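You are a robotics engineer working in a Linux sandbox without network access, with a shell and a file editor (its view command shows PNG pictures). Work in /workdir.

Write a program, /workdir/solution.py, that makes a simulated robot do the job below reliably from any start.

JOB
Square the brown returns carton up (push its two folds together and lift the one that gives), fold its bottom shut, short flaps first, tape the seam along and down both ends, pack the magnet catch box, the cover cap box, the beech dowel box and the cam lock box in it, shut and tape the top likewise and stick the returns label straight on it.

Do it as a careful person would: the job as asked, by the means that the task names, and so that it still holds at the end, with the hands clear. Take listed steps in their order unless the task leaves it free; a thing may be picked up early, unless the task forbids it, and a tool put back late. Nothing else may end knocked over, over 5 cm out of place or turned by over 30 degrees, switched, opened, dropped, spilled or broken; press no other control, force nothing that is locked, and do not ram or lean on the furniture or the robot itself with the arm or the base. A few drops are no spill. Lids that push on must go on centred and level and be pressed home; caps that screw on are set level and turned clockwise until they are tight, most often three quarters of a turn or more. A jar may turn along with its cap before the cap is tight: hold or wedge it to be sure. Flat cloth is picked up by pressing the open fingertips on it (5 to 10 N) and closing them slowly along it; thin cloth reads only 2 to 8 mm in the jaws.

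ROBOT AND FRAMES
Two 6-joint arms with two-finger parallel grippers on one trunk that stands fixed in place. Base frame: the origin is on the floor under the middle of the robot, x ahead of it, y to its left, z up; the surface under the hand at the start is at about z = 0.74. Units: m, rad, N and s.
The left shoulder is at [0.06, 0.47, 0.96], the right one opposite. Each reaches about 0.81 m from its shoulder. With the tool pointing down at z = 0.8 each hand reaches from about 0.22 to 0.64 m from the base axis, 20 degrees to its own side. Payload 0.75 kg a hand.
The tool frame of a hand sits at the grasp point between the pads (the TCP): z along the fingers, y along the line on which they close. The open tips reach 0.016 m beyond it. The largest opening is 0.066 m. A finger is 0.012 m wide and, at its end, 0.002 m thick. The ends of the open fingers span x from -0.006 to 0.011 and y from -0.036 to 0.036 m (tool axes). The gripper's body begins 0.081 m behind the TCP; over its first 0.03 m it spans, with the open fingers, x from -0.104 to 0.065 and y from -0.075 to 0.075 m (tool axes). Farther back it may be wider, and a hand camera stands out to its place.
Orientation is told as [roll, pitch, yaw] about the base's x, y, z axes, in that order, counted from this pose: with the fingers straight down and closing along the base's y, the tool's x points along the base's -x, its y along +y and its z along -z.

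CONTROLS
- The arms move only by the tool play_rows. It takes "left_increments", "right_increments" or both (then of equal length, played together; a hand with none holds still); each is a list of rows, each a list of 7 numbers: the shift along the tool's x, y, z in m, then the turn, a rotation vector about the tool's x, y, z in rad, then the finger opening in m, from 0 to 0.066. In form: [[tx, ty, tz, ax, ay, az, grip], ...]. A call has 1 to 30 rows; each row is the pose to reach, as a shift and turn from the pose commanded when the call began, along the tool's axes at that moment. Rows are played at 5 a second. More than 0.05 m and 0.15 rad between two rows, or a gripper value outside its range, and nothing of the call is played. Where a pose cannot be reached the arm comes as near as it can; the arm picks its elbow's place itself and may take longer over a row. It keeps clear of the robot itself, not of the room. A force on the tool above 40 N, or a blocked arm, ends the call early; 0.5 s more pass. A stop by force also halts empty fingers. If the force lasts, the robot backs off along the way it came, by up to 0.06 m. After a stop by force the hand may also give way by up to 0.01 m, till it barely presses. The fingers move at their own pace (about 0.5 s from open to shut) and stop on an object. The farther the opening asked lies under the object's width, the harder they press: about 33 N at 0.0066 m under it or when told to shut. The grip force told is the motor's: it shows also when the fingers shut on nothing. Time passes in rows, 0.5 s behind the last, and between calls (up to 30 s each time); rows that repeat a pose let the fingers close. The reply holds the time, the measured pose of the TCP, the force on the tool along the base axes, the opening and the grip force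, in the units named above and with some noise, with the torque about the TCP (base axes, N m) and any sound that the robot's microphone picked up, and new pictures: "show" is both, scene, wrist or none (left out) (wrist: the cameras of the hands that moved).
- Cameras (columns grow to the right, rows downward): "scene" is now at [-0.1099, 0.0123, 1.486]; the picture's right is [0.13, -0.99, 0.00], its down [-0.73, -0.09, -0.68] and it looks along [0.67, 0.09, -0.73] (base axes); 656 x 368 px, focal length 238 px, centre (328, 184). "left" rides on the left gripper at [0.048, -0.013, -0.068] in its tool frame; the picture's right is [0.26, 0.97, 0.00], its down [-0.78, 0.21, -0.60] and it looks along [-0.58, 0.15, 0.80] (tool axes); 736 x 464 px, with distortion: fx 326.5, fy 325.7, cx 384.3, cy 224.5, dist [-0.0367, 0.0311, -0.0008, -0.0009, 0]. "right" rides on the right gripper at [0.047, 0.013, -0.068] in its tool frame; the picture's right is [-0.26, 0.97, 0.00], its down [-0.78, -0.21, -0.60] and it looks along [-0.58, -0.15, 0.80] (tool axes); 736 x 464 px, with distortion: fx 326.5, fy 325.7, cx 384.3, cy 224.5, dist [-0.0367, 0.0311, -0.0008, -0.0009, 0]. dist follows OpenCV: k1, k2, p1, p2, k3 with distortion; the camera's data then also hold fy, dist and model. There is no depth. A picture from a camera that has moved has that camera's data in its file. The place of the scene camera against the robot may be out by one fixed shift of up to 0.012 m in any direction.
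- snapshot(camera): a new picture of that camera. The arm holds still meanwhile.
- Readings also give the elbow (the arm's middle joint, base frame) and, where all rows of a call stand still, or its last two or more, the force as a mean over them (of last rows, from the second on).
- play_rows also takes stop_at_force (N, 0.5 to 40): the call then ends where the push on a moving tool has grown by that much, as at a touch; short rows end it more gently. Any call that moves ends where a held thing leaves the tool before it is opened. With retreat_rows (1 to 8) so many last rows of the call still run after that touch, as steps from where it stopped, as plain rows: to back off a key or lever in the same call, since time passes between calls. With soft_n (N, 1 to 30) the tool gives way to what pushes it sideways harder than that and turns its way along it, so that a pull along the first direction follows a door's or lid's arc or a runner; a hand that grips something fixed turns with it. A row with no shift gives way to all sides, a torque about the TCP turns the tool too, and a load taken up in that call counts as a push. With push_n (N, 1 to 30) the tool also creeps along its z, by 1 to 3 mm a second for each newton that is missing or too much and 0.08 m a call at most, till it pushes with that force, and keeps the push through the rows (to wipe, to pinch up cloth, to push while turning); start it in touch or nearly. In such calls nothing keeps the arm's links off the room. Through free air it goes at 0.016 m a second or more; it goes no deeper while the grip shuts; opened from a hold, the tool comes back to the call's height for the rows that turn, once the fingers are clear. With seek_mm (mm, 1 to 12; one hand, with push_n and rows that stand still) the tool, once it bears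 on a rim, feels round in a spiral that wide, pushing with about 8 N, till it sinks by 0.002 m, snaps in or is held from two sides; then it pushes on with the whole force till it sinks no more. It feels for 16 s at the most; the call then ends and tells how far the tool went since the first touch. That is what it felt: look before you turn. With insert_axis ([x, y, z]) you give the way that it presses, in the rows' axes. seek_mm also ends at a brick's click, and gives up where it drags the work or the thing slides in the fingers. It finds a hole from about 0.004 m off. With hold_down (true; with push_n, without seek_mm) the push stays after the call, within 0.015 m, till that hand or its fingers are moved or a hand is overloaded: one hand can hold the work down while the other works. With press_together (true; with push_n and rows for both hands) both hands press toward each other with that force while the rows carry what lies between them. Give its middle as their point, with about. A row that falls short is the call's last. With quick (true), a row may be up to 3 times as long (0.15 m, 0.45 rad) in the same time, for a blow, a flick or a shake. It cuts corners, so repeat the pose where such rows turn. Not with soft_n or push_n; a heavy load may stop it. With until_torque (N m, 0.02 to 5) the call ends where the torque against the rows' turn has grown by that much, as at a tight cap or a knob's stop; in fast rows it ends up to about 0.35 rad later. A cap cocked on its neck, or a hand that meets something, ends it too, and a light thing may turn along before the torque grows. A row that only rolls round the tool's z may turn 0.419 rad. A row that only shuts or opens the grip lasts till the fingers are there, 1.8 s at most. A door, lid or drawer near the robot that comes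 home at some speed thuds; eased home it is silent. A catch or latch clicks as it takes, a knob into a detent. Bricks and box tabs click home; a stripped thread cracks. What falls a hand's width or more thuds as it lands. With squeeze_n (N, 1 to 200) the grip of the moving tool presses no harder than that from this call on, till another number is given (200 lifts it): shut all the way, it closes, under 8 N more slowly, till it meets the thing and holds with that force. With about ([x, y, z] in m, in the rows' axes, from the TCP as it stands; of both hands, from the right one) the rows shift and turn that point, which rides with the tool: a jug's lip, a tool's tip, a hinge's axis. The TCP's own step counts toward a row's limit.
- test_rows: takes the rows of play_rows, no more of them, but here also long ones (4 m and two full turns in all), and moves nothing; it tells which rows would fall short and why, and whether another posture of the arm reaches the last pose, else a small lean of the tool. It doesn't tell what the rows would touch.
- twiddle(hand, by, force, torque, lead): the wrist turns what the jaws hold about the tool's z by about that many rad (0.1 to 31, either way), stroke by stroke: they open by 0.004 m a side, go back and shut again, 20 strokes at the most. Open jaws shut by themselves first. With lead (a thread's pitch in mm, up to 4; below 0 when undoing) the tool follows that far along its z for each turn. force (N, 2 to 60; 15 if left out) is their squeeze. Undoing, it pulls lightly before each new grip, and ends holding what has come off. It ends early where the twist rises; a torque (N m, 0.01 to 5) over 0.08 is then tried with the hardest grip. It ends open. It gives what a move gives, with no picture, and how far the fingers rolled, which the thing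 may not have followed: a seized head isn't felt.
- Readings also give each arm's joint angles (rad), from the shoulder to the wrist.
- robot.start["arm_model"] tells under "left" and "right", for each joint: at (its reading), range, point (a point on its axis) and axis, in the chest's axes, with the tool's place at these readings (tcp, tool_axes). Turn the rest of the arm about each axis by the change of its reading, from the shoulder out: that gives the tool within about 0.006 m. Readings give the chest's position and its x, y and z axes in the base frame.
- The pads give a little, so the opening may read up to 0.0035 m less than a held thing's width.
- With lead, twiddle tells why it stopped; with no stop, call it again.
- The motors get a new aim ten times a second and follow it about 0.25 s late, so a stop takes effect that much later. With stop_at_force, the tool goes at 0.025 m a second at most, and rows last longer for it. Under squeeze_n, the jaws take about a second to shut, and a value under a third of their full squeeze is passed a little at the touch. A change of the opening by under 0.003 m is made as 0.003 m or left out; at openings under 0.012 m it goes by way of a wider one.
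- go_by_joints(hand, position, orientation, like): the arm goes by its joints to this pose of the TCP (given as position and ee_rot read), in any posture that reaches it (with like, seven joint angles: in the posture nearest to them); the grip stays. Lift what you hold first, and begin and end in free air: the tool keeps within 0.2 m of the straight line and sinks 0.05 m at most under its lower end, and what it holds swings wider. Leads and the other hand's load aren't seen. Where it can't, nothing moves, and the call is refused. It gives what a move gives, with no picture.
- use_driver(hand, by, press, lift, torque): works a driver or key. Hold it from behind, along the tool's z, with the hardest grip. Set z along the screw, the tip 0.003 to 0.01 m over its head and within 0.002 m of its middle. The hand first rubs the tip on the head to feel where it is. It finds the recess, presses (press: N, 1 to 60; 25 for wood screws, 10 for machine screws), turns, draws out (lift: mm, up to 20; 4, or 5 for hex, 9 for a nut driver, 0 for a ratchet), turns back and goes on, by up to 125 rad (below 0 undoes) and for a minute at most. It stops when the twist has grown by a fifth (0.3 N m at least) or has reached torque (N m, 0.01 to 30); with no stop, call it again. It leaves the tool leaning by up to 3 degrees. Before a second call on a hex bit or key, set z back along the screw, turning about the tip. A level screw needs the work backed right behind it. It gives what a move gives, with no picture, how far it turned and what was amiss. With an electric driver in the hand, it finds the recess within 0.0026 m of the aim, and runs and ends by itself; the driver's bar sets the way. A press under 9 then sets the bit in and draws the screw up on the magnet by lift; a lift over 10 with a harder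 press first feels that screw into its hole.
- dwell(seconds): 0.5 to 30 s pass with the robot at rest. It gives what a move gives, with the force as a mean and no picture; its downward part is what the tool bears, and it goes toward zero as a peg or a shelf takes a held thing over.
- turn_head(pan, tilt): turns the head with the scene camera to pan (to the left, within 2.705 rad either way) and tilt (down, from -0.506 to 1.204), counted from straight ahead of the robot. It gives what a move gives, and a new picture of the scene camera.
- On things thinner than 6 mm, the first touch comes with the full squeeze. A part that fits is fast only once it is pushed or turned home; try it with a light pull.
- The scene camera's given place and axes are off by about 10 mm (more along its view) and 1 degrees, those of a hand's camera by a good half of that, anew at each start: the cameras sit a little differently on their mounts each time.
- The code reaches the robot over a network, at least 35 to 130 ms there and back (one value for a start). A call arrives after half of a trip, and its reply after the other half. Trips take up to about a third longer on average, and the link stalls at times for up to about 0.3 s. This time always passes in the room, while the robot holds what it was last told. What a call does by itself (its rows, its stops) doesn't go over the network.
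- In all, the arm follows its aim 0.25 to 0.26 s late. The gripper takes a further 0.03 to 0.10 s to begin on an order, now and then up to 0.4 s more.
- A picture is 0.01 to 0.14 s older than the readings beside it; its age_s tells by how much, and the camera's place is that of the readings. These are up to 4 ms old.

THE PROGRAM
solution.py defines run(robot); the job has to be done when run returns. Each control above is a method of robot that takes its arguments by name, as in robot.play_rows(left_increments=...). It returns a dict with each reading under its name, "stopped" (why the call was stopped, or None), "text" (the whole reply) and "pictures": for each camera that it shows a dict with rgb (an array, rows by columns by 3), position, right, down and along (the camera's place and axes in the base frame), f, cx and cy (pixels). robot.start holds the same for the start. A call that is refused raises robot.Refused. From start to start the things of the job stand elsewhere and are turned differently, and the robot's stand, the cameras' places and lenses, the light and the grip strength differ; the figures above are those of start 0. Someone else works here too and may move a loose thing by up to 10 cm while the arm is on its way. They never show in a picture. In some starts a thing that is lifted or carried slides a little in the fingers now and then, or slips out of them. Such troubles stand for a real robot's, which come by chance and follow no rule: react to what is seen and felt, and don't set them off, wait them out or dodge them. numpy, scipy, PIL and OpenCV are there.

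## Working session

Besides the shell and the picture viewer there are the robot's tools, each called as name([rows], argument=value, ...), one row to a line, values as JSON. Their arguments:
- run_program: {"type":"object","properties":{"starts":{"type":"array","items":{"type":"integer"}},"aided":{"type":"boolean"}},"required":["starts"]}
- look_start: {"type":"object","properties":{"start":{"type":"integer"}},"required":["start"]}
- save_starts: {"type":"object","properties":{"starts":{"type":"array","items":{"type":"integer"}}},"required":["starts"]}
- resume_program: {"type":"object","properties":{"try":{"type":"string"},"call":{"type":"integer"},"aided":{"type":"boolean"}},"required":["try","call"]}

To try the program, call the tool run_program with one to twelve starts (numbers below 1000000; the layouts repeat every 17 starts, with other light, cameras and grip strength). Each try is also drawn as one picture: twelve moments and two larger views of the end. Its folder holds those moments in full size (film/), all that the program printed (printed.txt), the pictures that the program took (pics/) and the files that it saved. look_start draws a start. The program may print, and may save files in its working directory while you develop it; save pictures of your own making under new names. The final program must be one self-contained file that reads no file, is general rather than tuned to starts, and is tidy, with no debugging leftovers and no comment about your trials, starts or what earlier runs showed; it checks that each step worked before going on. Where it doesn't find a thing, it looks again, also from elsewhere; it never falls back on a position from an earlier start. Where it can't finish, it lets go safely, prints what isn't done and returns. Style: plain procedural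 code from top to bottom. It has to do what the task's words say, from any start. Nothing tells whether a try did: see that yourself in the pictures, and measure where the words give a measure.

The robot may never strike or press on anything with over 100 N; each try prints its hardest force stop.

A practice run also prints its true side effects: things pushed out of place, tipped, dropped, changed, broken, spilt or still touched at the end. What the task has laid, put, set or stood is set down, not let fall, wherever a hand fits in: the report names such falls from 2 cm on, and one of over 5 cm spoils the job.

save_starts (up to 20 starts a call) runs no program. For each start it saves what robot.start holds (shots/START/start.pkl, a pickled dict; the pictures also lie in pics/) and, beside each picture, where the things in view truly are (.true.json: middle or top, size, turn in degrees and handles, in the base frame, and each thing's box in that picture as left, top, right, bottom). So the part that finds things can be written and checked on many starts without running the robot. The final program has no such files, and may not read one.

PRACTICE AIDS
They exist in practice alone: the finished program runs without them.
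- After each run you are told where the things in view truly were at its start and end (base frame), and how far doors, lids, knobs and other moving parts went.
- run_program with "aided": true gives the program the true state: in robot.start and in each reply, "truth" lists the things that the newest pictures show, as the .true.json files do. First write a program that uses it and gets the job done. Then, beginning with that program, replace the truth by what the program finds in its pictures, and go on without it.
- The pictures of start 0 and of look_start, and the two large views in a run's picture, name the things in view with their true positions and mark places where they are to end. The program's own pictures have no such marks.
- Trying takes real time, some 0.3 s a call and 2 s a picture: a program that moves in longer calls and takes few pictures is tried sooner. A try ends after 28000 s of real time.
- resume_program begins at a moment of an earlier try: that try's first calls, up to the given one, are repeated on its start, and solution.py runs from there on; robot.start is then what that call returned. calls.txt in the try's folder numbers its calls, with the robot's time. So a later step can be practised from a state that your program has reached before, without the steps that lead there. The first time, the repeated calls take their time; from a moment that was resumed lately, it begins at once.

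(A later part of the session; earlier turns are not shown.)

run_program(starts=[102,104,106,107,108,109,110,111,113,114,117,118], aided=true)

```text
start 102: the program ran to its end; ended at 722 s after 357 calls; force stops 0; side effects: none; picture: runs/082_start102/film.png
truly, at the start (base frame, m): magnet catch box middle [0.322, 0.259, 0.767], turned -33.0 degrees; brown returns carton inside top [0.346, -0.042, 0.818], turned -88.0 degrees; cover cap box middle [0.409, 0.203, 0.767], turned -33.0 degrees; beech dowel box middle [0.374, 0.34, 0.767], turned -33.0 degrees; cam lock box middle [0.461, 0.284, 0.767], turned -33.0 degrees; returns label middle [0.514, -0.385, 0.815], turned -90.0 degrees; brown returns carton front bottom flap middle [0.301, -0.044, 0.742], turned to 0.0 degrees (shut 90.0, open 0.0); brown returns carton left bottom flap middle [0.304, -0.013, 0.748], turned to 0.0 degrees (shut 90.0, open 0.0); returns board middle [0.392, 0.272, 0.744], turned -33.0 degrees; brown returns carton left wall middle [0.389, -0.01, 0.748], turned to 2.0 degrees (shut 90.0, open 0.0); brown returns carton back bottom flap middle [0.307, -0.193, 0.751], turned to 0.0 degrees (shut 90.0, open 0.0); brown returns carton back wall middle [0.396, -0.19, 0.751], turned to 178.0 degrees (shut 90.0, open 0.0); brown returns carton left top flap middle [0.474, -0.007, 0.748], turned to 0.0 degrees (shut 90.0, open 0.0); brown returns carton front top flap middle [0.479, -0.037, 0.742], turned to 0.0 degrees (shut 90.0, open 0.0); brown returns carton back top flap middle [0.484, -0.187, 0.751], turned to 0.0 degrees (shut 90.0, open 0.0); pink polishing cloth middle [0.678, 0.408, 0.756], its own corners [[0.552, 0.371, 0.742], [0.648, 0.425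, 0.741], [0.77, 0.517, 0.741], [0.734, 0.342, 0.741]], 24% lying open
truly, at the end (base frame, m): brown returns carton middle [0.443, -0.105, 0.792], turned -95.0 degrees; magnet catch box middle [0.322, 0.259, 0.767], turned -33.0 degrees; cover cap box middle [0.409, 0.203, 0.767], turned -33.0 degrees; beech dowel box middle [0.374, 0.34, 0.767], turned -33.0 degrees; cam lock box middle [0.461, 0.284, 0.767], turned -33.0 degrees; returns label middle [0.514, -0.385, 0.815], turned -90.0 degrees; brown returns carton right top flap middle [0.358, -0.208, 0.877], turned to -0.0 degrees (shut 90.0, open 0.0); brown returns carton right wall middle [0.357, -0.208, 0.792], turned to 87.7 degrees (shut 90.0, open 0.0); red tape gun middle [0.423, -0.547, 0.769], turned -8.0 degrees; brown returns carton back top flap middle [0.29, -0.098, 0.881], turned to 1.0 degrees (shut 90.0, open 0.0); returns board middle [0.392, 0.272, 0.744], turned -33.0 degrees; label feeder middle [0.54, -0.385, 0.777], turned -90.0 degrees; brown returns carton front top flap middle [0.443, -0.105, 0.881], turned to 0.8 degrees (shut 90.0, open 0.0); brown returns carton right bottom flap middle [0.359, -0.17, 0.746], turned to 90.7 degrees (shut 90.0, open 0.0); brown returns carton back wall middle [0.29, -0.098, 0.792], turned to 92.3 degrees (shut 90.0, open 0.0)
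truly, parts that move: brown returns carton front bottom flap turns from 90 (shut) to 0 (open) degrees: 0 at the start, -3.9 to 90.4 on the way, 90.3 at the end; brown returns carton left bottom flap turns from 90 (shut) to 0 (open) degrees: 0 at the start, 0 to 154.9 on the way, 90.2 at the end; brown returns carton left wall turns from 90 (shut) to 0 (open) degrees: 2 at the start, 2 to 135 on the way, 87.6 at the end; brown returns carton back bottom flap turns from 90 (shut) to 0 (open) degrees: 0 at the start, -4 to 90.4 on the way, 90.3 at the end; brown returns carton back wall turns from 90 (shut) to 0 (open) degrees: 178 at the start, 45 to 178 on the way, 92.3 at the end; brown returns carton left top flap turns from 90 (shut) to 0 (open) degrees: 0 at the start, 0 to 0 on the way, 0 at the end; brown returns carton front top flap turns from 90 (shut) to 0 (open) degrees: 0 at the start, -0.7 to 2.2 on the way, 0.8 at the end; brown returns carton back top flap turns from 90 (shut) to 0 (open) degrees: 0 at the start, 0 to 2.2 on the way, 1 at the end
FAILED <run_path>.Trouble: the left arm finds no free way

start 104: the program ran to its end; ended at 1750 s after 896 calls; force stops 0; side effects: none; picture: runs/082_start104/film.png
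truly, at the start (base frame, m): brown returns carton middle [0.43, -0.004, 0.742], turned -88.0 degrees; magnet catch box middle [0.354, 0.286, 0.767], turned -71.0 degrees; brown returns carton inside top [0.385, -0.005, 0.818], turned -88.0 degrees; cover cap box middle [0.388, 0.188, 0.767], turned -71.0 degrees; beech dowel box middle [0.444, 0.318, 0.767], turned -71.0 degrees; cam lock box middle [0.478, 0.22, 0.767], turned -71.0 degrees; returns label middle [0.551, -0.317, 0.815], turned -78.0 degrees; brown returns carton front bottom flap middle [0.341, -0.007, 0.742], turned to 0.0 degrees (shut 90.0, open 0.0); brown returns carton left bottom flap middle [0.344, 0.024, 0.748], turned to 0.0 degrees (shut 90.0, open 0.0); brown returns carton back bottom flap middle [0.346, -0.156, 0.751], turned to 0.0 degrees (shut 90.0, open 0.0); brown returns carton left wall middle [0.429, 0.026, 0.748], turned to 2.0 degrees (shut 90.0, open 0.0); brown returns carton back wall middle [0.434, -0.153, 0.751], turned to 178.0 degrees (shut 90.0, open 0.0); brown returns carton left top flap middle [0.514, 0.029, 0.748], turned to 0.0 degrees (shut 90.0, open 0.0); brown returns carton front top flap middle [0.518, -0.001, 0.742], turned to 0.0 degrees (shut 90.0, open 0.0); returns board middle [0.416, 0.253, 0.744], turned -71.0 degrees; brown returns carton back top flap middle [0.523, -0.151, 0.751], turned to 0.0 degrees (shut 90.0, open 0.0)
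truly, at the end (base frame, m): brown returns carton middle [0.422, 0.0, 0.792], turned -50.0 degrees; magnet catch box middle [0.41, -0.046, 0.764], turned 40.0 degrees; cover cap box middle [0.376, -0.008, 0.765], turned 40.0 degrees; beech dowel box middle [0.352, -0.096, 0.764], turned -140.0 degrees; returns label middle [0.551, -0.317, 0.815], turned -78.0 degrees; brown returns carton back top flap middle [0.332, -0.084, 0.866], turned to 52.5 degrees (shut 90.0, open 0.0); returns board middle [0.416, 0.253, 0.744], turned -71.0 degrees; brown returns carton right top flap middle [0.409, -0.105, 0.837], turned to 92.5 degrees (shut 90.0, open 0.0); brown returns carton back wall middle [0.309, -0.104, 0.792], turned to 92.3 degrees (shut 90.0, open 0.0); brown returns carton right wall middle [0.435, -0.133, 0.792], turned to 87.7 degrees (shut 90.0, open 0.0); label feeder middle [0.577, -0.312, 0.777], turned -78.0 degrees
truly, parts that move: brown returns carton front bottom flap turns from 90 (shut) to 0 (open) degrees: 0 at the start, -3.4 to 90.4 on the way, 90 at the end; brown returns carton left bottom flap turns from 90 (shut) to 0 (open) degrees: 0 at the start, 0 to 155.1 on the way, 89.7 at the end; brown returns carton back bottom flap turns from 90 (shut) to 0 (open) degrees: 0 at the start, -2.7 to 90.4 on the way, 90 at the end; brown returns carton left wall turns from 90 (shut) to 0 (open) degrees: 2 at the start, 2 to 135 on the way, 87.7 at the end; brown returns carton back wall turns from 90 (shut) to 0 (open) degrees: 178 at the start, 45 to 178 on the way, 92.3 at the end; brown returns carton left top flap turns from 90 (shut) to 0 (open) degrees: 0 at the start, -1.8 to 155.2 on the way, 92.3 at the end; brown returns carton front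 top flap turns from 90 (shut) to 0 (open) degrees: 0 at the start, -67.2 to 90.4 on the way, 53.3 at the end; brown returns carton back top flap turns from 90 (shut) to 0 (open) degrees: 0 at the start, -69.7 to 90.4 on the way, 52.5 at the end
FAILED <run_path>.Trouble: the tape is cut too early

start 106: the program ran to its end; ended at 1486 s after 738 calls; force stops 0; side effects: none; picture: runs/082_start106/film.png
truly, at the start (base frame, m): brown returns carton middle [0.455, -0.047, 0.742], turned -91.0 degrees; magnet catch box middle [0.429, 0.153, 0.767], turned 26.0 degrees; brown returns carton inside top [0.41, -0.046, 0.818], turned -91.0 degrees; cover cap box middle [0.523, 0.198, 0.767], turned 26.0 degrees; beech dowel box middle [0.387, 0.239, 0.767], turned 26.0 degrees; cam lock box middle [0.481, 0.285, 0.767], turned 26.0 degrees; returns label middle [0.532, -0.366, 0.815], turned -99.0 degrees; brown returns carton back bottom flap middle [0.364, -0.196, 0.751], turned to 0.0 degrees (shut 90.0, open 0.0); brown returns carton back wall middle [0.453, -0.197, 0.751], turned to 178.0 degrees (shut 90.0, open 0.0); brown returns carton front bottom flap middle [0.366, -0.046, 0.742], turned to 0.0 degrees (shut 90.0, open 0.0); brown returns carton left bottom flap middle [0.37, -0.016, 0.748], turned to 0.0 degrees (shut 90.0, open 0.0); brown returns carton left wall middle [0.455, -0.017, 0.748], turned to 2.0 degrees (shut 90.0, open 0.0); brown returns carton back top flap middle [0.541, -0.198, 0.751], turned to 0.0 degrees (shut 90.0, open 0.0); brown returns carton front top flap middle [0.544, -0.048, 0.742], turned to 0.0 degrees (shut 90.0, open 0.0); brown returns carton left top flap middle [0.54, -0.018, 0.748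], turned to 0.0 degrees (shut 90.0, open 0.0); returns board middle [0.455, 0.219, 0.744], turned 26.0 degrees
truly, at the end (base frame, m): brown returns carton middle [0.429, -0.005, 0.792], turned -52.0 degrees; magnet catch box middle [0.413, -0.051, 0.764], turned -140.0 degrees; brown returns carton inside top [0.368, -0.052, 0.748], turned -52.0 degrees; beech dowel box middle [0.358, -0.101, 0.765], turned 38.0 degrees; returns label middle [0.532, -0.366, 0.815], turned -99.0 degrees; brown returns carton back top flap middle [0.335, -0.085, 0.866], turned to 52.5 degrees (shut 90.0, open 0.0); brown returns carton right top flap middle [0.411, -0.109, 0.837], turned to 92.6 degrees (shut 90.0, open 0.0); red tape gun middle [0.501, -0.539, 0.769], turned 2.0 degrees; label feeder middle [0.558, -0.37, 0.777], turned -99.0 degrees; brown returns carton back wall middle [0.311, -0.103, 0.792], turned to 92.1 degrees (shut 90.0, open 0.0); returns board middle [0.455, 0.219, 0.744], turned 26.0 degrees; brown returns carton right wall middle [0.435, -0.139, 0.792], turned to 87.9 degrees (shut 90.0, open 0.0)
truly, parts that move: brown returns carton back bottom flap turns from 90 (shut) to 0 (open) degrees: 0 at the start, -2.3 to 90.5 on the way, 90 at the end; brown returns carton back wall turns from 90 (shut) to 0 (open) degrees: 178 at the start, 45 to 178 on the way, 92.1 at the end; brown returns carton front bottom flap turns from 90 (shut) to 0 (open) degrees: 0 at the start, -3.3 to 90.4 on the way, 90.1 at the end; brown returns carton left bottom flap turns from 90 (shut) to 0 (open) degrees: 0 at the start, 0 to 154.7 on the way, 89.7 at the end; brown returns carton left wall turns from 90 (shut) to 0 (open) degrees: 2 at the start, 2 to 135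 on the way, 87.9 at the end; brown returns carton back top flap turns from 90 (shut) to 0 (open) degrees: 0 at the start, -70.4 to 90.4 on the way, 52.5 at the end; brown returns carton front top flap turns from 90 (shut) to 0 (open) degrees: 0 at the start, -66.8 to 90.4 on the way, 53.3 at the end; brown returns carton left top flap turns from 90 (shut) to 0 (open) degrees: 0 at the start, 0 to 154.9 on the way, 92.1 at the end
FAILED <run_path>.Trouble: the tape is cut too early

start 107: the program ran to its end; ended at 286 s after 154 calls; force stops 4, the hardest at 46 N; side effects: none; picture: runs/082_start107/film.png
truly, at the start (base frame, m): magnet catch box middle [0.408, 0.401, 0.767], turned 179.0 degrees; brown returns carton inside top [0.325, -0.035, 0.818], turned -63.0 degrees; cover cap box middle [0.304, 0.403, 0.767], turned 179.0 degrees; beech dowel box middle [0.406, 0.305, 0.767], turned 179.0 degrees; cam lock box middle [0.302, 0.307, 0.767], turned 179.0 degrees; returns label middle [0.501, -0.325, 0.815], turned -75.0 degrees; brown returns carton left wall middle [0.351, 0.012, 0.748], turned to 2.0 degrees (shut 90.0, open 0.0); brown returns carton left bottom flap middle [0.275, -0.027, 0.748], turned to 0.0 degrees (shut 90.0, open 0.0); brown returns carton front bottom flap middle [0.285, -0.056, 0.742], turned to 0.0 degrees (shut 90.0, open 0.0); returns board middle [0.355, 0.354, 0.744], turned 179.0 degrees; brown returns carton left top flap middle [0.426, 0.051, 0.748], turned to 0.0 degrees (shut 90.0, open 0.0); brown returns carton front top flap middle [0.443, 0.025, 0.742], turned to 0.0 degrees (shut 90.0, open 0.0); brown returns carton back wall middle [0.433, -0.148, 0.751], turned to 178.0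 degrees (shut 90.0, open 0.0); brown returns carton back bottom flap middle [0.354, -0.189, 0.751], turned to 0.0 degrees (shut 90.0, open 0.0); brown returns carton back top flap middle [0.512, -0.108, 0.751], turned to 0.0 degrees (shut 90.0, open 0.0); label feeder middle [0.526, -0.318, 0.777], turned -75.0 degrees
truly, at the end (base frame, m): brown returns carton middle [0.353, -0.015, 0.742], turned -77.0 degrees; magnet catch box middle [0.408, 0.401, 0.767], turned 179.0 degrees; brown returns carton inside top [0.31, -0.026, 0.818], turned -77.0 degrees; cover cap box middle [0.304, 0.403, 0.767], turned 179.0 degrees; beech dowel box middle [0.406, 0.305, 0.767], turned 179.0 degrees; cam lock box middle [0.302, 0.307, 0.767], turned 179.0 degrees; returns label middle [0.501, -0.325, 0.815], turned -74.0 degrees; returns board middle [0.355, 0.354, 0.744], turned 179.0 degrees; red tape gun middle [0.467, -0.493, 0.769], turned -3.0 degrees; brown returns carton right bottom flap middle [0.313, -0.21, 0.744], turned to -0.0 degrees (shut 90.0, open 0.0); brown returns carton back bottom flap middle [0.302, -0.182, 0.751], turned to 0.0 degrees (shut 90.0, open 0.0); label feeder middle [0.526, -0.318, 0.777], turned -74.0 degrees; brown returns carton right wall middle [0.395, -0.191, 0.744], turned to 2.0 degrees (shut 90.0, open 0.0); brown returns carton back wall middle [0.388, -0.161, 0.751], turned to 178.0 degrees (shut 90.0, open 0.0)
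truly, parts that move: brown returns carton left wall turns from 90 (shut) to 0 (open) degrees: 2 at the start, 2 to 2 on the way, 2 at the end; brown returns carton left bottom flap turns from 90 (shut) to 0 (open) degrees: 0 at the start, 0 to 0 on the way, 0 at the end; brown returns carton front bottom flap turns from 90 (shut) to 0 (open) degrees: 0 at the start, 0 to 0 on the way, 0 at the end; brown returns carton left top flap turns from 90 (shut) to 0 (open) degrees: 0 at the start, 0 to 0 on the way, 0 at the end; brown returns carton front top flap turns from 90 (shut) to 0 (open) degrees: 0 at the start, 0 to 0 on the way, 0 at the end; brown returns carton back wall turns from 90 (shut) to 0 (open) degrees: 178 at the start, 178 to 178 on the way, 178 at the end; brown returns carton back bottom flap turns from 90 (shut) to 0 (open) degrees: 0 at the start, 0 to 0 on the way, 0 at the end; brown returns carton back top flap turns from 90 (shut) to 0 (open) degrees: 0 at the start, 0 to 0 on the way, 0 at the end
FAILED <run_path>.Trouble: stopped in row 1 (right hand): the force on the tool passed its limit at 40 N (the readings are from after the stop); the commanded pose is now the measured one

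start 108: the program ran to its end; ended at 1505 s after 772 calls; force stops 0; side effects: none; picture: runs/082_start108/film.png
truly, at the start (base frame, m): brown returns carton middle [0.405, -0.039, 0.742], turned -62.0 degrees; magnet catch box middle [0.489, 0.278, 0.767], turned -87.0 degrees; brown returns carton inside top [0.366, -0.06, 0.818], turned -62.0 degrees; cover cap box middle [0.495, 0.174, 0.767], turned -87.0 degrees; beech dowel box middle [0.585, 0.283, 0.767], turned -87.0 degrees; cam lock box middle [0.591, 0.179, 0.767], turned -87.0 degrees; returns label middle [0.61, -0.362, 0.815], turned -82.0 degrees; brown returns carton left bottom flap middle [0.316, -0.053, 0.748], turned to 0.0 degrees (shut 90.0, open 0.0); brown returns carton front bottom flap middle [0.327, -0.081, 0.742], turned to 0.0 degrees (shut 90.0, open 0.0); brown returns carton left wall middle [0.391, -0.013, 0.748], turned to 2.0 degrees (shut 90.0, open 0.0); brown returns carton back bottom flap middle [0.398, -0.213, 0.751], turned to 0.0 degrees (shut 90.0, open 0.0); brown returns carton back wall middle [0.476, -0.171, 0.751], turned to 178.0 degrees (shut 90.0, open 0.0); brown returns carton left top flap middle [0.466, 0.027, 0.748], turned to 0.0 degrees (shut 90.0, open 0.0); brown returns carton front top flap middle [0.484, 0.003, 0.742], turned to 0.0 degrees (shut 90.0, open 0.0); brown returns carton back top flap middle [0.554, -0.129, 0.751], turned to 0.0 degrees (shut 90.0, open 0.0); returns board middle [0.54, 0.229, 0.744], turned -87.0 degrees
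truly, at the end (base frame, m): brown returns carton middle [0.431, 0.006, 0.792], turned -47.0 degrees; magnet catch box middle [0.417, -0.041, 0.764], turned 45.0 degrees; brown returns carton inside top [0.375, -0.046, 0.748], turned -47.0 degrees; cover cap box middle [0.382, -0.003, 0.765], turned 45.0 degrees; beech dowel box middle [0.365, -0.092, 0.764], turned -137.0 degrees; returns label middle [0.61, -0.362, 0.815], turned -82.0 degrees; brown returns carton back top flap middle [0.344, -0.082, 0.866], turned to 52.5 degrees (shut 90.0, open 0.0); brown returns carton back wall middle [0.322, -0.102, 0.792], turned to 92.1 degrees (shut 90.0, open 0.0); brown returns carton right top flap middle [0.422, -0.099, 0.837], turned to 92.6 degrees (shut 90.0, open 0.0); red tape gun middle [0.525, -0.57, 0.769], turned 7.0 degrees; brown returns carton right wall middle [0.449, -0.126, 0.792], turned to 87.9 degrees (shut 90.0, open 0.0)
truly, parts that move: brown returns carton left bottom flap turns from 90 (shut) to 0 (open) degrees: 0 at the start, 0 to 154.4 on the way, 89.7 at the end; brown returns carton front bottom flap turns from 90 (shut) to 0 (open) degrees: 0 at the start, -4.5 to 90.4 on the way, 90.1 at the end; brown returns carton left wall turns from 90 (shut) to 0 (open) degrees: 2 at the start, 2 to 135 on the way, 87.9 at the end; brown returns carton back bottom flap turns from 90 (shut) to 0 (open) degrees: 0 at the start, -4.4 to 90.5 on the way, 90.2 at the end; brown returns carton back wall turns from 90 (shut) to 0 (open) degrees: 178 at the start, 45 to 178 on the way, 92.1 at the end; brown returns carton left top flap turns from 90 (shut) to 0 (open) degrees: 0 at the start, -0.2 to 155 on the way, 92.1 at the end; brown returns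 carton front top flap turns from 90 (shut) to 0 (open) degrees: 0 at the start, -67.9 to 90.4 on the way, 53.3 at the end; brown returns carton back top flap turns from 90 (shut) to 0 (open) degrees: 0 at the start, -68.8 to 90.4 on the way, 52.5 at the end
FAILED <run_path>.Trouble: the tape is cut too early

start 109: the program ran to its end; ended at 1402 s after 726 calls; force stops 0; side effects: none; picture: runs/082_start109/film.png
truly, at the start (base frame, m): brown returns carton middle [0.41, 0.055, 0.742], turned -90.0 degrees; magnet catch box middle [0.454, 0.338, 0.767], turned -83.0 degrees; brown returns carton inside top [0.365, 0.055, 0.818], turned -90.0 degrees; cover cap box middle [0.466, 0.235, 0.767], turned -83.0 degrees; beech dowel box middle [0.55, 0.349, 0.767], turned -83.0 degrees; cam lock box middle [0.562, 0.246, 0.767], turned -83.0 degrees; returns label middle [0.514, -0.285, 0.815], turned -90.0 degrees; brown returns carton back bottom flap middle [0.321, -0.095, 0.751], turned to 0.0 degrees (shut 90.0, open 0.0); brown returns carton front bottom flap middle [0.321, 0.055, 0.742], turned to 0.0 degrees (shut 90.0, open 0.0); brown returns carton left bottom flap middle [0.325, 0.085, 0.748], turned to 0.0 degrees (shut 90.0, open 0.0); brown returns carton back wall middle [0.41, -0.095, 0.751], turned to 178.0 degrees (shut 90.0, open 0.0); brown returns carton left wall middle [0.41, 0.085, 0.748], turned to 2.0 degrees (shut 90.0, open 0.0); returns board middle [0.508, 0.292, 0.744], turned -83.0 degrees; brown returns carton back top flap middle [0.499, -0.095, 0.751], turned to 0.0 degrees (shut 90.0, open 0.0); brown returns carton front top flap middle [0.499, 0.055, 0.742], turned to 0.0 degrees (shut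 90.0, open 0.0); brown returns carton left top flap middle [0.495, 0.085, 0.748], turned to 0.0 degrees (shut 90.0, open 0.0)
truly, at the end (base frame, m): brown returns carton middle [0.428, -0.011, 0.792], turned -53.0 degrees; magnet catch box middle [0.414, -0.058, 0.765], turned 38.0 degrees; brown returns carton inside top [0.367, -0.057, 0.748], turned -53.0 degrees; cover cap box middle [0.382, -0.018, 0.764], turned 37.0 degrees; beech dowel box middle [0.354, -0.105, 0.765], turned -142.0 degrees; cam lock box middle [0.324, -0.065, 0.764], turned -142.0 degrees; returns label middle [0.514, -0.285, 0.815], turned -90.0 degrees; red tape gun middle [0.459, -0.447, 0.769], turned -2.0 degrees; brown returns carton back top flap middle [0.332, -0.088, 0.866], turned to 52.5 degrees (shut 90.0, open 0.0); brown returns carton right top flap middle [0.408, -0.114, 0.837], turned to 92.8 degrees (shut 90.0, open 0.0); brown returns carton back wall middle [0.308, -0.106, 0.792], turned to 91.5 degrees (shut 90.0, open 0.0); label feeder middle [0.54, -0.285, 0.777], turned -90.0 degrees; returns board middle [0.508, 0.292, 0.744], turned -83.0 degrees; brown returns carton right wall middle [0.432, -0.144, 0.792], turned to 88.5 degrees (shut 90.0, open 0.0)
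truly, parts that move: brown returns carton back bottom flap turns from 90 (shut) to 0 (open) degrees: 0 at the start, -4.3 to 90.5 on the way, 90 at the end; brown returns carton front bottom flap turns from 90 (shut) to 0 (open) degrees: 0 at the start, -4.8 to 90.4 on the way, 90 at the end; brown returns carton left bottom flap turns from 90 (shut) to 0 (open) degrees: 0 at the start, 0 to 154.6 on the way, 89.7 at the end; brown returns carton back wall turns from 90 (shut) to 0 (open) degrees: 178 at the start, 45 to 178 on the way, 91.5 at the end; brown returns carton left wall turns from 90 (shut) to 0 (open) degrees: 2 at the start, 2 to 135 on the way, 88.5 at the end; brown returns carton back top flap turns from 90 (shut) to 0 (open) degrees: 0 at the start, -69.6 to 90.5 on the way, 52.5 at the end; brown returns carton front top flap turns from 90 (shut) to 0 (open) degrees: 0 at the start, -67.2 to 90.5 on the way, 53.4 at the end; brown returns carton left top flap turns from 90 (shut) to 0 (open) degrees: 0 at the start, 0 to 155.4 on the way, 92.4 at the end
FAILED <run_path>.Trouble: the tape is cut too early

start 110: the program ran to its end; ended at 1133 s after 588 calls; force stops 0; side effects: none; picture: runs/082_start110/film.png
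truly, at the start (base frame, m): brown returns carton middle [0.401, -0.129, 0.742], turned -96.0 degrees; magnet catch box middle [0.298, 0.171, 0.767], turned -44.0 degrees; brown returns carton inside top [0.357, -0.125, 0.818], turned -96.0 degrees; cover cap box middle [0.374, 0.099, 0.767], turned -44.0 degrees; beech dowel box middle [0.365, 0.241, 0.767], turned -44.0 degrees; cam lock box middle [0.44, 0.169, 0.767], turned -44.0 degrees; returns label middle [0.526, -0.411, 0.815], turned -103.0 degrees; brown returns carton left bottom flap middle [0.319, -0.091, 0.748], turned to 0.0 degrees (shut 90.0, open 0.0); brown returns carton front bottom flap middle [0.313, -0.12, 0.742], turned to 0.0 degrees (shut 90.0, open 0.0); brown returns carton left wall middle [0.404, -0.099, 0.748], turned to 2.0 degrees (shut 90.0, open 0.0); brown returns carton back bottom flap middle [0.298, -0.27, 0.751], turned to 0.0 degrees (shut 90.0, open 0.0); brown returns carton left top flap middle [0.488, -0.108, 0.748], turned to 0.0 degrees (shut 90.0, open 0.0); brown returns carton back wall middle [0.386, -0.278, 0.751], turned to 178.0 degrees (shut 90.0, open 0.0); brown returns carton front top flap middle [0.489, -0.138, 0.742], turned to 0.0 degrees (shut 90.0, open 0.0); returns board middle [0.369, 0.17, 0.744], turned -44.0 degrees; brown returns carton back top flap middle [0.475, -0.287, 0.751], turned to 0.0 degrees (shut 90.0, open 0.0)
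truly, at the end (base frame, m): brown returns carton middle [0.408, 0.017, 0.792], turned -49.0 degrees; magnet catch box middle [0.402, -0.035, 0.765], turned 40.0 degrees; brown returns carton inside top [0.351, -0.034, 0.748], turned -49.0 degrees; cover cap box middle [0.377, 0.145, 0.767], turned -50.0 degrees; beech dowel box middle [0.393, 0.292, 0.767], turned -45.0 degrees; cam lock box middle [0.466, 0.212, 0.767], turned -60.0 degrees; returns label middle [0.527, -0.41, 0.815], turned -103.0 degrees; brown returns carton back top flap middle [0.281, -0.102, 0.875], turned to -32.6 degrees (shut 90.0, open 0.0); red tape gun middle [0.416, -0.598, 0.769], turned 5.0 degrees; brown returns carton right top flap middle [0.423, -0.116, 0.877], turned to -0.3 degrees (shut 90.0, open 0.0); returns board middle [0.381, 0.208, 0.744], turned -48.0 degrees; label feeder middle [0.552, -0.416, 0.777], turned -103.0 degrees; brown returns carton left top flap middle [0.281, 0.045, 0.877], turned to -0.9 degrees (shut 90.0, open 0.0); brown returns carton back wall middle [0.296, -0.088, 0.792], turned to 91.9 degrees (shut 90.0, open 0.0); brown returns carton right wall middle [0.423, -0.116, 0.792], turned to 88.1 degrees (shut 90.0, open 0.0)
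truly, parts that move: brown returns carton left bottom flap turns from 90 (shut) to 0 (open) degrees: 0 at the start, 0 to 154.2 on the way, 89.8 at the end; brown returns carton front bottom flap turns from 90 (shut) to 0 (open) degrees: 0 at the start, -3.2 to 90.4 on the way, 90.1 at the end; brown returns carton left wall turns from 90 (shut) to 0 (open) degrees: 2 at the start, 2 to 135 on the way, 88.1 at the end; brown returns carton back bottom flap turns from 90 (shut) to 0 (open) degrees: 0 at the start, -3 to 90.5 on the way, 90.1 at the end; brown returns carton left top flap turns from 90 (shut) to 0 (open) degrees: 0 at the start, -1.2 to 0 on the way, -0.9 at the end; brown returns carton back wall turns from 90 (shut) to 0 (open) degrees: 178 at the start, 45 to 178 on the way, 91.9 at the end; brown returns carton front top flap turns from 90 (shut) to 0 (open) degrees: 0 at the start, -66.3 to 2.6 on the way, -34.3 at the end; brown returns carton back top flap turns from 90 (shut) to 0 (open) degrees: 0 at the start, -66.6 to 6.1 on the way, -32.6 at the end
FAILED <run_path>.Trouble: the left arm finds no way into the carton

start 111: the program ran to its end; ended at 1455 s after 756 calls; force stops 0; side effects: none; picture: runs/082_start111/film.png
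truly, at the start (base frame, m): brown returns carton middle [0.469, -0.05, 0.742], turned -105.0 degrees; magnet catch box middle [0.472, 0.162, 0.767], turned 90.0 degrees; brown returns carton inside top [0.426, -0.038, 0.818], turned -105.0 degrees; cover cap box middle [0.473, 0.266, 0.767], turned 90.0 degrees; beech dowel box middle [0.376, 0.163, 0.767], turned 90.0 degrees; cam lock box middle [0.377, 0.267, 0.767], turned 90.0 degrees; returns label middle [0.606, -0.375, 0.815], turned -96.0 degrees; brown returns carton back bottom flap middle [0.344, -0.171, 0.751], turned to 0.0 degrees (shut 90.0, open 0.0); brown returns carton back wall middle [0.429, -0.194, 0.751], turned to 178.0 degrees (shut 90.0, open 0.0); brown returns carton front bottom flap middle [0.384, -0.026, 0.742], turned to 0.0 degrees (shut 90.0, open 0.0); brown returns carton left bottom flap middle [0.395, 0.002, 0.748], turned to 0.0 degrees (shut 90.0, open 0.0); returns board middle [0.424, 0.214, 0.744], turned 90.0 degrees; brown returns carton left wall middle [0.477, -0.021, 0.748], turned to 2.0 degrees (shut 90.0, open 0.0); brown returns carton back top flap middle [0.515, -0.218, 0.751], turned to 0.0 degrees (shut 90.0, open 0.0); brown returns carton front top flap middle [0.555, -0.073, 0.742], turned to 0.0 degrees (shut 90.0, open 0.0); brown returns carton left top flap middle [0.559, -0.043, 0.748], turned to 0.0 degrees (shut 90.0, open 0.0)
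truly, at the end (base frame, m): brown returns carton middle [0.423, -0.007, 0.792], turned -54.0 degrees; magnet catch box middle [0.408, -0.053, 0.765], turned -143.0 degrees; brown returns carton inside top [0.361, -0.052, 0.748], turned -54.0 degrees; cover cap box middle [0.377, -0.012, 0.764], turned -143.0 degrees; beech dowel box middle [0.349, -0.096, 0.764], turned 38.0 degrees; cam lock box middle [0.316, -0.056, 0.765], turned 37.0 degrees; returns label middle [0.606, -0.375, 0.815], turned -96.0 degrees; brown returns carton back top flap middle [0.326, -0.085, 0.867], turned to 50.6 degrees (shut 90.0, open 0.0); brown returns carton right top flap middle [0.402, -0.111, 0.837], turned to 92.7 degrees (shut 90.0, open 0.0); returns board middle [0.425, 0.214, 0.744], turned 90.0 degrees; brown returns carton back wall middle [0.302, -0.102, 0.792], turned to 92.3 degrees (shut 90.0, open 0.0); brown returns carton right wall middle [0.425, -0.141, 0.792], turned to 87.7 degrees (shut 90.0, open 0.0); red tape gun middle [0.522, -0.532, 0.769], turned 7.0 degrees
truly, parts that move: brown returns carton back bottom flap turns from 90 (shut) to 0 (open) degrees: 0 at the start, -2.3 to 90.4 on the way, 90 at the end; brown returns carton back wall turns from 90 (shut) to 0 (open) degrees: 178 at the start, 45 to 178 on the way, 92.3 at the end; brown returns carton front bottom flap turns from 90 (shut) to 0 (open) degrees: 0 at the start, -2.7 to 90.4 on the way, 90.1 at the end; brown returns carton left bottom flap turns from 90 (shut) to 0 (open) degrees: 0 at the start, 0 to 154.2 on the way, 89.7 at the end; brown returns carton left wall turns from 90 (shut) to 0 (open) degrees: 2 at the start, 2 to 135 on the way, 87.7 at the end; brown returns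 carton back top flap turns from 90 (shut) to 0 (open) degrees: 0 at the start, -72.3 to 90.4 on the way, 50.6 at the end; brown returns carton front top flap turns from 90 (shut) to 0 (open) degrees: 0 at the start, -68.1 to 90.4 on the way, 53.3 at the end; brown returns carton left top flap turns from 90 (shut) to 0 (open) degrees: 0 at the start, 0 to 154.7 on the way, 92.1 at the end
FAILED <run_path>.Trouble: the tape is cut too early

start 113: the program ran to its end; ended at 222 s after 105 calls; force stops 0; side effects: none; picture: runs/082_start113/film.png
truly, at the start (base frame, m): brown returns carton middle [0.397, -0.028, 0.742], turned -92.0 degrees; magnet catch box middle [0.382, 0.161, 0.767], turned 71.0 degrees; brown returns carton inside top [0.352, -0.026, 0.818], turned -92.0 degrees; cover cap box middle [0.417, 0.259, 0.767], turned 71.0 degrees; beech dowel box middle [0.292, 0.193, 0.767], turned 71.0 degrees; cam lock box middle [0.326, 0.291, 0.767], turned 71.0 degrees; returns label middle [0.497, -0.375, 0.815], turned -77.0 degrees; returns board middle [0.354, 0.226, 0.744], turned 71.0 degrees; brown returns carton back bottom flap middle [0.301, -0.174, 0.751], turned to 0.0 degrees (shut 90.0, open 0.0); brown returns carton front bottom flap middle [0.308, -0.024, 0.742], turned to 0.0 degrees (shut 90.0, open 0.0); brown returns carton back wall middle [0.39, -0.178, 0.751], turned to 178.0 degrees (shut 90.0, open 0.0); brown returns carton left bottom flap middle [0.313, 0.006, 0.748], turned to 0.0 degrees (shut 90.0, open 0.0); brown returns carton left wall middle [0.398, 0.002, 0.748], turned to 2.0 degrees (shut 90.0, open 0.0); brown returns carton back top flap middle [0.479, -0.181, 0.751], turned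 to 0.0 degrees (shut 90.0, open 0.0); brown returns carton left top flap middle [0.483, -0.001, 0.748], turned to 0.0 degrees (shut 90.0, open 0.0); brown returns carton front top flap middle [0.485, -0.032, 0.742], turned to 0.0 degrees (shut 90.0, open 0.0)
truly, at the end (base frame, m): brown returns carton middle [0.397, -0.028, 0.742], turned -92.0 degrees; magnet catch box middle [0.382, 0.161, 0.767], turned 71.0 degrees; brown returns carton inside top [0.352, -0.026, 0.818], turned -92.0 degrees; cover cap box middle [0.417, 0.259, 0.767], turned 71.0 degrees; beech dowel box middle [0.292, 0.193, 0.767], turned 71.0 degrees; cam lock box middle [0.326, 0.291, 0.767], turned 71.0 degrees; returns label middle [0.497, -0.375, 0.815], turned -77.0 degrees; red tape gun middle [0.422, -0.552, 0.769], turned -2.0 degrees; returns board middle [0.354, 0.226, 0.744], turned 71.0 degrees; label feeder middle [0.523, -0.369, 0.777], turned -77.0 degrees; brown returns carton right bottom flap middle [0.304, -0.204, 0.744], turned to -0.0 degrees (shut 90.0, open 0.0); brown returns carton back bottom flap middle [0.301, -0.174, 0.751], turned to 0.0 degrees (shut 90.0, open 0.0); brown returns carton right wall middle [0.389, -0.208, 0.744], turned to 2.0 degrees (shut 90.0, open 0.0); brown returns carton back wall middle [0.39, -0.178, 0.751], turned to 178.0 degrees (shut 90.0, open 0.0); brown returns carton right top flap middle [0.474, -0.211, 0.744], turned to -0.0 degrees (shut 90.0, open 0.0)
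truly, parts that move: brown returns carton back bottom flap turns from 90 (shut) to 0 (open) degrees: 0 at the start, 0 to 0 on the way, 0 at the end; brown returns carton front bottom flap turns from 90 (shut) to 0 (open) degrees: 0 at the start, 0 to 0 on the way, 0 at the end; brown returns carton back wall turns from 90 (shut) to 0 (open) degrees: 178 at the start, 178 to 178 on the way, 178 at the end; brown returns carton left bottom flap turns from 90 (shut) to 0 (open) degrees: 0 at the start, 0 to 0 on the way, 0 at the end; brown returns carton left wall turns from 90 (shut) to 0 (open) degrees: 2 at the start, 2 to 2 on the way, 2 at the end; brown returns carton back top flap turns from 90 (shut) to 0 (open) degrees: 0 at the start, 0 to 0 on the way, 0 at the end; brown returns carton left top flap turns from 90 (shut) to 0 (open) degrees: 0 at the start, 0 to 0 on the way, 0 at the end; brown returns carton front top flap turns from 90 (shut) to 0 (open) degrees: 0 at the start, 0 to 0 on the way, 0 at the end
FAILED <run_path>.Trouble: there is no room to open the carton

start 114: the program ran to its end; ended at 809 s after 404 calls; force stops 0; side effects: none; picture: runs/082_start114/film.png
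truly, at the start (base frame, m): brown returns carton middle [0.435, 0.002, 0.742], turned -98.0 degrees; magnet catch box middle [0.451, 0.276, 0.767], turned 118.0 degrees; brown returns carton inside top [0.391, 0.008, 0.818], turned -98.0 degrees; cover cap box middle [0.402, 0.368, 0.767], turned 118.0 degrees; beech dowel box middle [0.366, 0.231, 0.767], turned 118.0 degrees; cam lock box middle [0.317, 0.322, 0.767], turned 118.0 degrees; returns label middle [0.484, -0.359, 0.815], turned -89.0 degrees; brown returns carton back bottom flap middle [0.327, -0.135, 0.751], turned to 0.0 degrees (shut 90.0, open 0.0); brown returns carton back wall middle [0.415, -0.147, 0.751], turned to 178.0 degrees (shut 90.0, open 0.0); brown returns carton front bottom flap middle [0.347, 0.014, 0.742], turned to 0.0 degrees (shut 90.0, open 0.0); brown returns carton left bottom flap middle [0.355, 0.043, 0.748], turned to 0.0 degrees (shut 90.0, open 0.0); brown returns carton left wall middle [0.439, 0.032, 0.748], turned to 2.0 degrees (shut 90.0, open 0.0); brown returns carton back top flap middle [0.503, -0.158, 0.751], turned to 0.0 degrees (shut 90.0, open 0.0); brown returns carton front top flap middle [0.523, -0.01, 0.742], turned to 0.0 degrees (shut 90.0, open 0.0); returns board middle [0.384, 0.299, 0.744], turned 118.0 degrees; brown returns carton left top flap middle [0.523, 0.02, 0.748], turned to 0.0 degrees (shut 90.0, open 0.0)
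truly, at the end (base frame, m): brown returns carton middle [0.422, -0.109, 0.792], turned -94.0 degrees; magnet catch box middle [0.451, 0.276, 0.767], turned 118.0 degrees; brown returns carton inside top [0.346, -0.104, 0.748], turned -94.0 degrees; cover cap box middle [0.402, 0.368, 0.767], turned 118.0 degrees; beech dowel box middle [0.366, 0.231, 0.767], turned 118.0 degrees; cam lock box middle [0.317, 0.322, 0.767], turned 118.0 degrees; returns label middle [0.491, -0.367, 0.815], turned -82.0 degrees; brown returns carton right top flap middle [0.339, -0.213, 0.877], turned to 1.4 degrees (shut 90.0, open 0.0); brown returns carton right wall middle [0.339, -0.214, 0.792], turned to 87.6 degrees (shut 90.0, open 0.0); returns board middle [0.384, 0.299, 0.744], turned 118.0 degrees; brown returns carton back top flap middle [0.269, -0.105, 0.881], turned to 0.0 degrees (shut 90.0, open 0.0); red tape gun middle [0.445, -0.551, 0.769], turned -10.0 degrees; label feeder middle [0.51, -0.359, 0.777], turned -88.0 degrees; brown returns carton front top flap middle [0.422, -0.109, 0.881], turned to 0.9 degrees (shut 90.0, open 0.0); brown returns carton right bottom flap middle [0.34, -0.175, 0.746], turned to 90.2 degrees (shut 90.0, open 0.0); brown returns carton back wall middle [0.269, -0.105, 0.792], turned to 92.4 degrees (shut 90.0, open 0.0)
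truly, parts that move: brown returns carton back bottom flap turns from 90 (shut) to 0 (open) degrees: 0 at the start, -3.3 to 90.4 on the way, 90.3 at the end; brown returns carton back wall turns from 90 (shut) to 0 (open) degrees: 178 at the start, 45 to 178 on the way, 92.4 at the end; brown returns carton front bottom flap turns from 90 (shut) to 0 (open) degrees: 0 at the start, -3.3 to 90.4 on the way, 90.2 at the end; brown returns carton left bottom flap turns from 90 (shut) to 0 (open) degrees: 0 at the start, 0 to 154.6 on the way, 90.1 at the end; brown returns carton left wall turns from 90 (shut) to 0 (open) degrees: 2 at the start, 2 to 135 on the way, 87.6 at the end; brown returns carton back top flap turns from 90 (shut) to 0 (open) degrees: 0 at the start, -1.1 to 1 on the way, 0 at the end; brown returns carton front top flap turns from 90 (shut) to 0 (open) degrees: 0 at the start, -0.5 to 2.2 on the way, 0.9 at the end; brown returns carton left top flap turns from 90 (shut) to 0 (open) degrees: 0 at the start, 0 to 0.9 on the way, 0.9 at the end
FAILED <run_path>.Trouble: the left arm finds no free way

start 117: the program ran to its end; ended at 1426 s after 722 calls; force stops 0; side effects: none; picture: runs/082_start117/film.png
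truly, at the start (base frame, m): brown returns carton middle [0.41, 0.105, 0.742], turned -90.0 degrees; magnet catch box middle [0.467, 0.423, 0.767], turned 164.0 degrees; brown returns carton inside top [0.365, 0.105, 0.818], turned -90.0 degrees; cover cap box middle [0.367, 0.451, 0.767], turned 164.0 degrees; beech dowel box middle [0.441, 0.331, 0.767], turned 164.0 degrees; cam lock box middle [0.341, 0.359, 0.767], turned 164.0 degrees; returns label middle [0.514, -0.235, 0.815], turned -90.0 degrees; brown returns carton back bottom flap middle [0.321, -0.045, 0.751], turned to 0.0 degrees (shut 90.0, open 0.0); brown returns carton back wall middle [0.41, -0.045, 0.751], turned to 178.0 degrees (shut 90.0, open 0.0); brown returns carton front bottom flap middle [0.321, 0.105, 0.742], turned to 0.0 degrees (shut 90.0, open 0.0); brown returns carton left bottom flap middle [0.325, 0.135, 0.748], turned to 0.0 degrees (shut 90.0, open 0.0); brown returns carton left wall middle [0.41, 0.135, 0.748], turned to 2.0 degrees (shut 90.0, open 0.0); brown returns carton back top flap middle [0.499, -0.045, 0.751], turned to 0.0 degrees (shut 90.0, open 0.0); brown returns carton front top flap middle [0.499, 0.105, 0.742], turned to 0.0 degrees (shut 90.0, open 0.0); brown returns carton left top flap middle [0.495, 0.135, 0.748], turned to 0.0 degrees (shut 90.0, open 0.0); returns board middle [0.404, 0.391, 0.744], turned 164.0 degrees
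truly, at the end (base frame, m): brown returns carton middle [0.432, 0.01, 0.792], turned -45.0 degrees; magnet catch box middle [0.424, -0.038, 0.765], turned -136.0 degrees; brown returns carton inside top [0.377, -0.044, 0.748], turned -45.0 degrees; cover cap box middle [0.387, -0.002, 0.764], turned -136.0 degrees; beech dowel box middle [0.372, -0.094, 0.765], turned 45.0 degrees; returns label middle [0.514, -0.235, 0.815], turned -90.0 degrees; returns board middle [0.404, 0.391, 0.744], turned 164.0 degrees; red tape gun middle [0.464, -0.365, 0.769], turned 2.0 degrees; brown returns carton back top flap middle [0.347, -0.079, 0.866], turned to 52.6 degrees (shut 90.0, open 0.0); brown returns carton back wall middle [0.325, -0.101, 0.792], turned to 91.5 degrees (shut 90.0, open 0.0); brown returns carton right top flap middle [0.426, -0.095, 0.837], turned to 92.9 degrees (shut 90.0, open 0.0); label feeder middle [0.54, -0.235, 0.777], turned -90.0 degrees
truly, parts that move: brown returns carton back bottom flap turns from 90 (shut) to 0 (open) degrees: 0 at the start, -4.6 to 90.5 on the way, 90 at the end; brown returns carton back wall turns from 90 (shut) to 0 (open) degrees: 178 at the start, 45 to 178 on the way, 91.5 at the end; brown returns carton front bottom flap turns from 90 (shut) to 0 (open) degrees: 0 at the start, -4.5 to 90.4 on the way, 90 at the end; brown returns carton left bottom flap turns from 90 (shut) to 0 (open) degrees: 0 at the start, 0 to 154.9 on the way, 89.7 at the end; brown returns carton left wall turns from 90 (shut) to 0 (open) degrees: 2 at the start, 2 to 135 on the way, 88.5 at the end; brown returns carton back top flap turns from 90 (shut) to 0 (open) degrees: 0 at the start, -69.4 to 90.6 on the way, 52.6 at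 the end; brown returns carton front top flap turns from 90 (shut) to 0 (open) degrees: 0 at the start, -64 to 90.5 on the way, 53.4 at the end; brown returns carton left top flap turns from 90 (shut) to 0 (open) degrees: 0 at the start, 0 to 155.4 on the way, 92.3 at the end
FAILED <run_path>.Trouble: the tape gun is stuck

start 118: the program ran to its end; ended at 1683 s after 897 calls; force stops 0; side effects: none; picture: runs/082_start118/film.png
truly, at the start (base frame, m): brown returns carton middle [0.422, -0.034, 0.742], turned -89.0 degrees; magnet catch box middle [0.469, 0.326, 0.767], turned -174.0 degrees; brown returns carton inside top [0.377, -0.035, 0.818], turned -89.0 degrees; cover cap box middle [0.365, 0.315, 0.767], turned -174.0 degrees; beech dowel box middle [0.479, 0.23, 0.767], turned -174.0 degrees; cam lock box middle [0.375, 0.219, 0.767], turned -174.0 degrees; returns label middle [0.56, -0.361, 0.815], turned -80.0 degrees; returns board middle [0.422, 0.272, 0.744], turned -174.0 degrees; brown returns carton back bottom flap middle [0.336, -0.186, 0.751], turned to 0.0 degrees (shut 90.0, open 0.0); brown returns carton front bottom flap middle [0.333, -0.036, 0.742], turned to 0.0 degrees (shut 90.0, open 0.0); brown returns carton left bottom flap middle [0.336, -0.006, 0.748], turned to 0.0 degrees (shut 90.0, open 0.0); brown returns carton back wall middle [0.424, -0.184, 0.751], turned to 178.0 degrees (shut 90.0, open 0.0); brown returns carton left wall middle [0.421, -0.004, 0.748], turned to 2.0 degrees (shut 90.0, open 0.0); brown returns carton back top flap middle [0.513, -0.182, 0.751], turned to 0.0 degrees (shut 90.0, open 0.0); brown returns carton left top flap middle [0.506, -0.002, 0.748], turned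 to 0.0 degrees (shut 90.0, open 0.0); brown returns carton front top flap middle [0.51, -0.033, 0.742], turned to 0.0 degrees (shut 90.0, open 0.0)
truly, at the end (base frame, m): brown returns carton middle [0.43, 0.006, 0.792], turned -45.0 degrees; magnet catch box middle [0.422, -0.041, 0.765], turned -135.0 degrees; brown returns carton inside top [0.375, -0.048, 0.748], turned -45.0 degrees; cover cap box middle [0.386, -0.003, 0.764], turned -135.0 degrees; beech dowel box middle [0.378, -0.101, 0.765], turned 50.0 degrees; cam lock box middle [0.338, -0.061, 0.764], turned 47.0 degrees; returns label middle [0.56, -0.361, 0.815], turned -80.0 degrees; brown returns carton back top flap middle [0.321, -0.11, 0.881], turned to -8.2 degrees (shut 90.0, open 0.0); returns board middle [0.422, 0.273, 0.744], turned -174.0 degrees; red tape gun middle [0.462, -0.558, 0.769], turned -16.0 degrees; brown returns carton back wall middle [0.325, -0.106, 0.792], turned to 92.5 degrees (shut 90.0, open 0.0); brown returns carton right top flap middle [0.425, -0.1, 0.842], turned to 85.5 degrees (shut 90.0, open 0.0); label feeder middle [0.585, -0.357, 0.777], turned -80.0 degrees; brown returns carton right wall middle [0.452, -0.126, 0.792], turned to 87.5 degrees (shut 90.0, open 0.0)
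truly, parts that move: brown returns carton back bottom flap turns from 90 (shut) to 0 (open) degrees: 0 at the start, -2.3 to 90.4 on the way, 90 at the end; brown returns carton front bottom flap turns from 90 (shut) to 0 (open) degrees: 0 at the start, -2.7 to 90.4 on the way, 90 at the end; brown returns carton left bottom flap turns from 90 (shut) to 0 (open) degrees: 0 at the start, 0 to 154.6 on the way, 89.7 at the end; brown returns carton back wall turns from 90 (shut) to 0 (open) degrees: 178 at the start, 45 to 178 on the way, 92.5 at the end; brown returns carton left wall turns from 90 (shut) to 0 (open) degrees: 2 at the start, 2 to 135 on the way, 87.5 at the end; brown returns carton back top flap turns from 90 (shut) to 0 (open) degrees: 0 at the start, -71.8 to 5.5 on the way, -8.2 at the end; brown returns carton left top flap turns from 90 (shut) to 0 (open) degrees: 0 at the start, 0 to 154.9 on the way, 92.2 at the end; brown returns carton front top flap turns from 90 (shut) to 0 (open) degrees: 0 at the start, -67.6 to 90.4 on the way, 53.2 at the end
FAILED <run_path>.Trouble: the tape is cut too early
```

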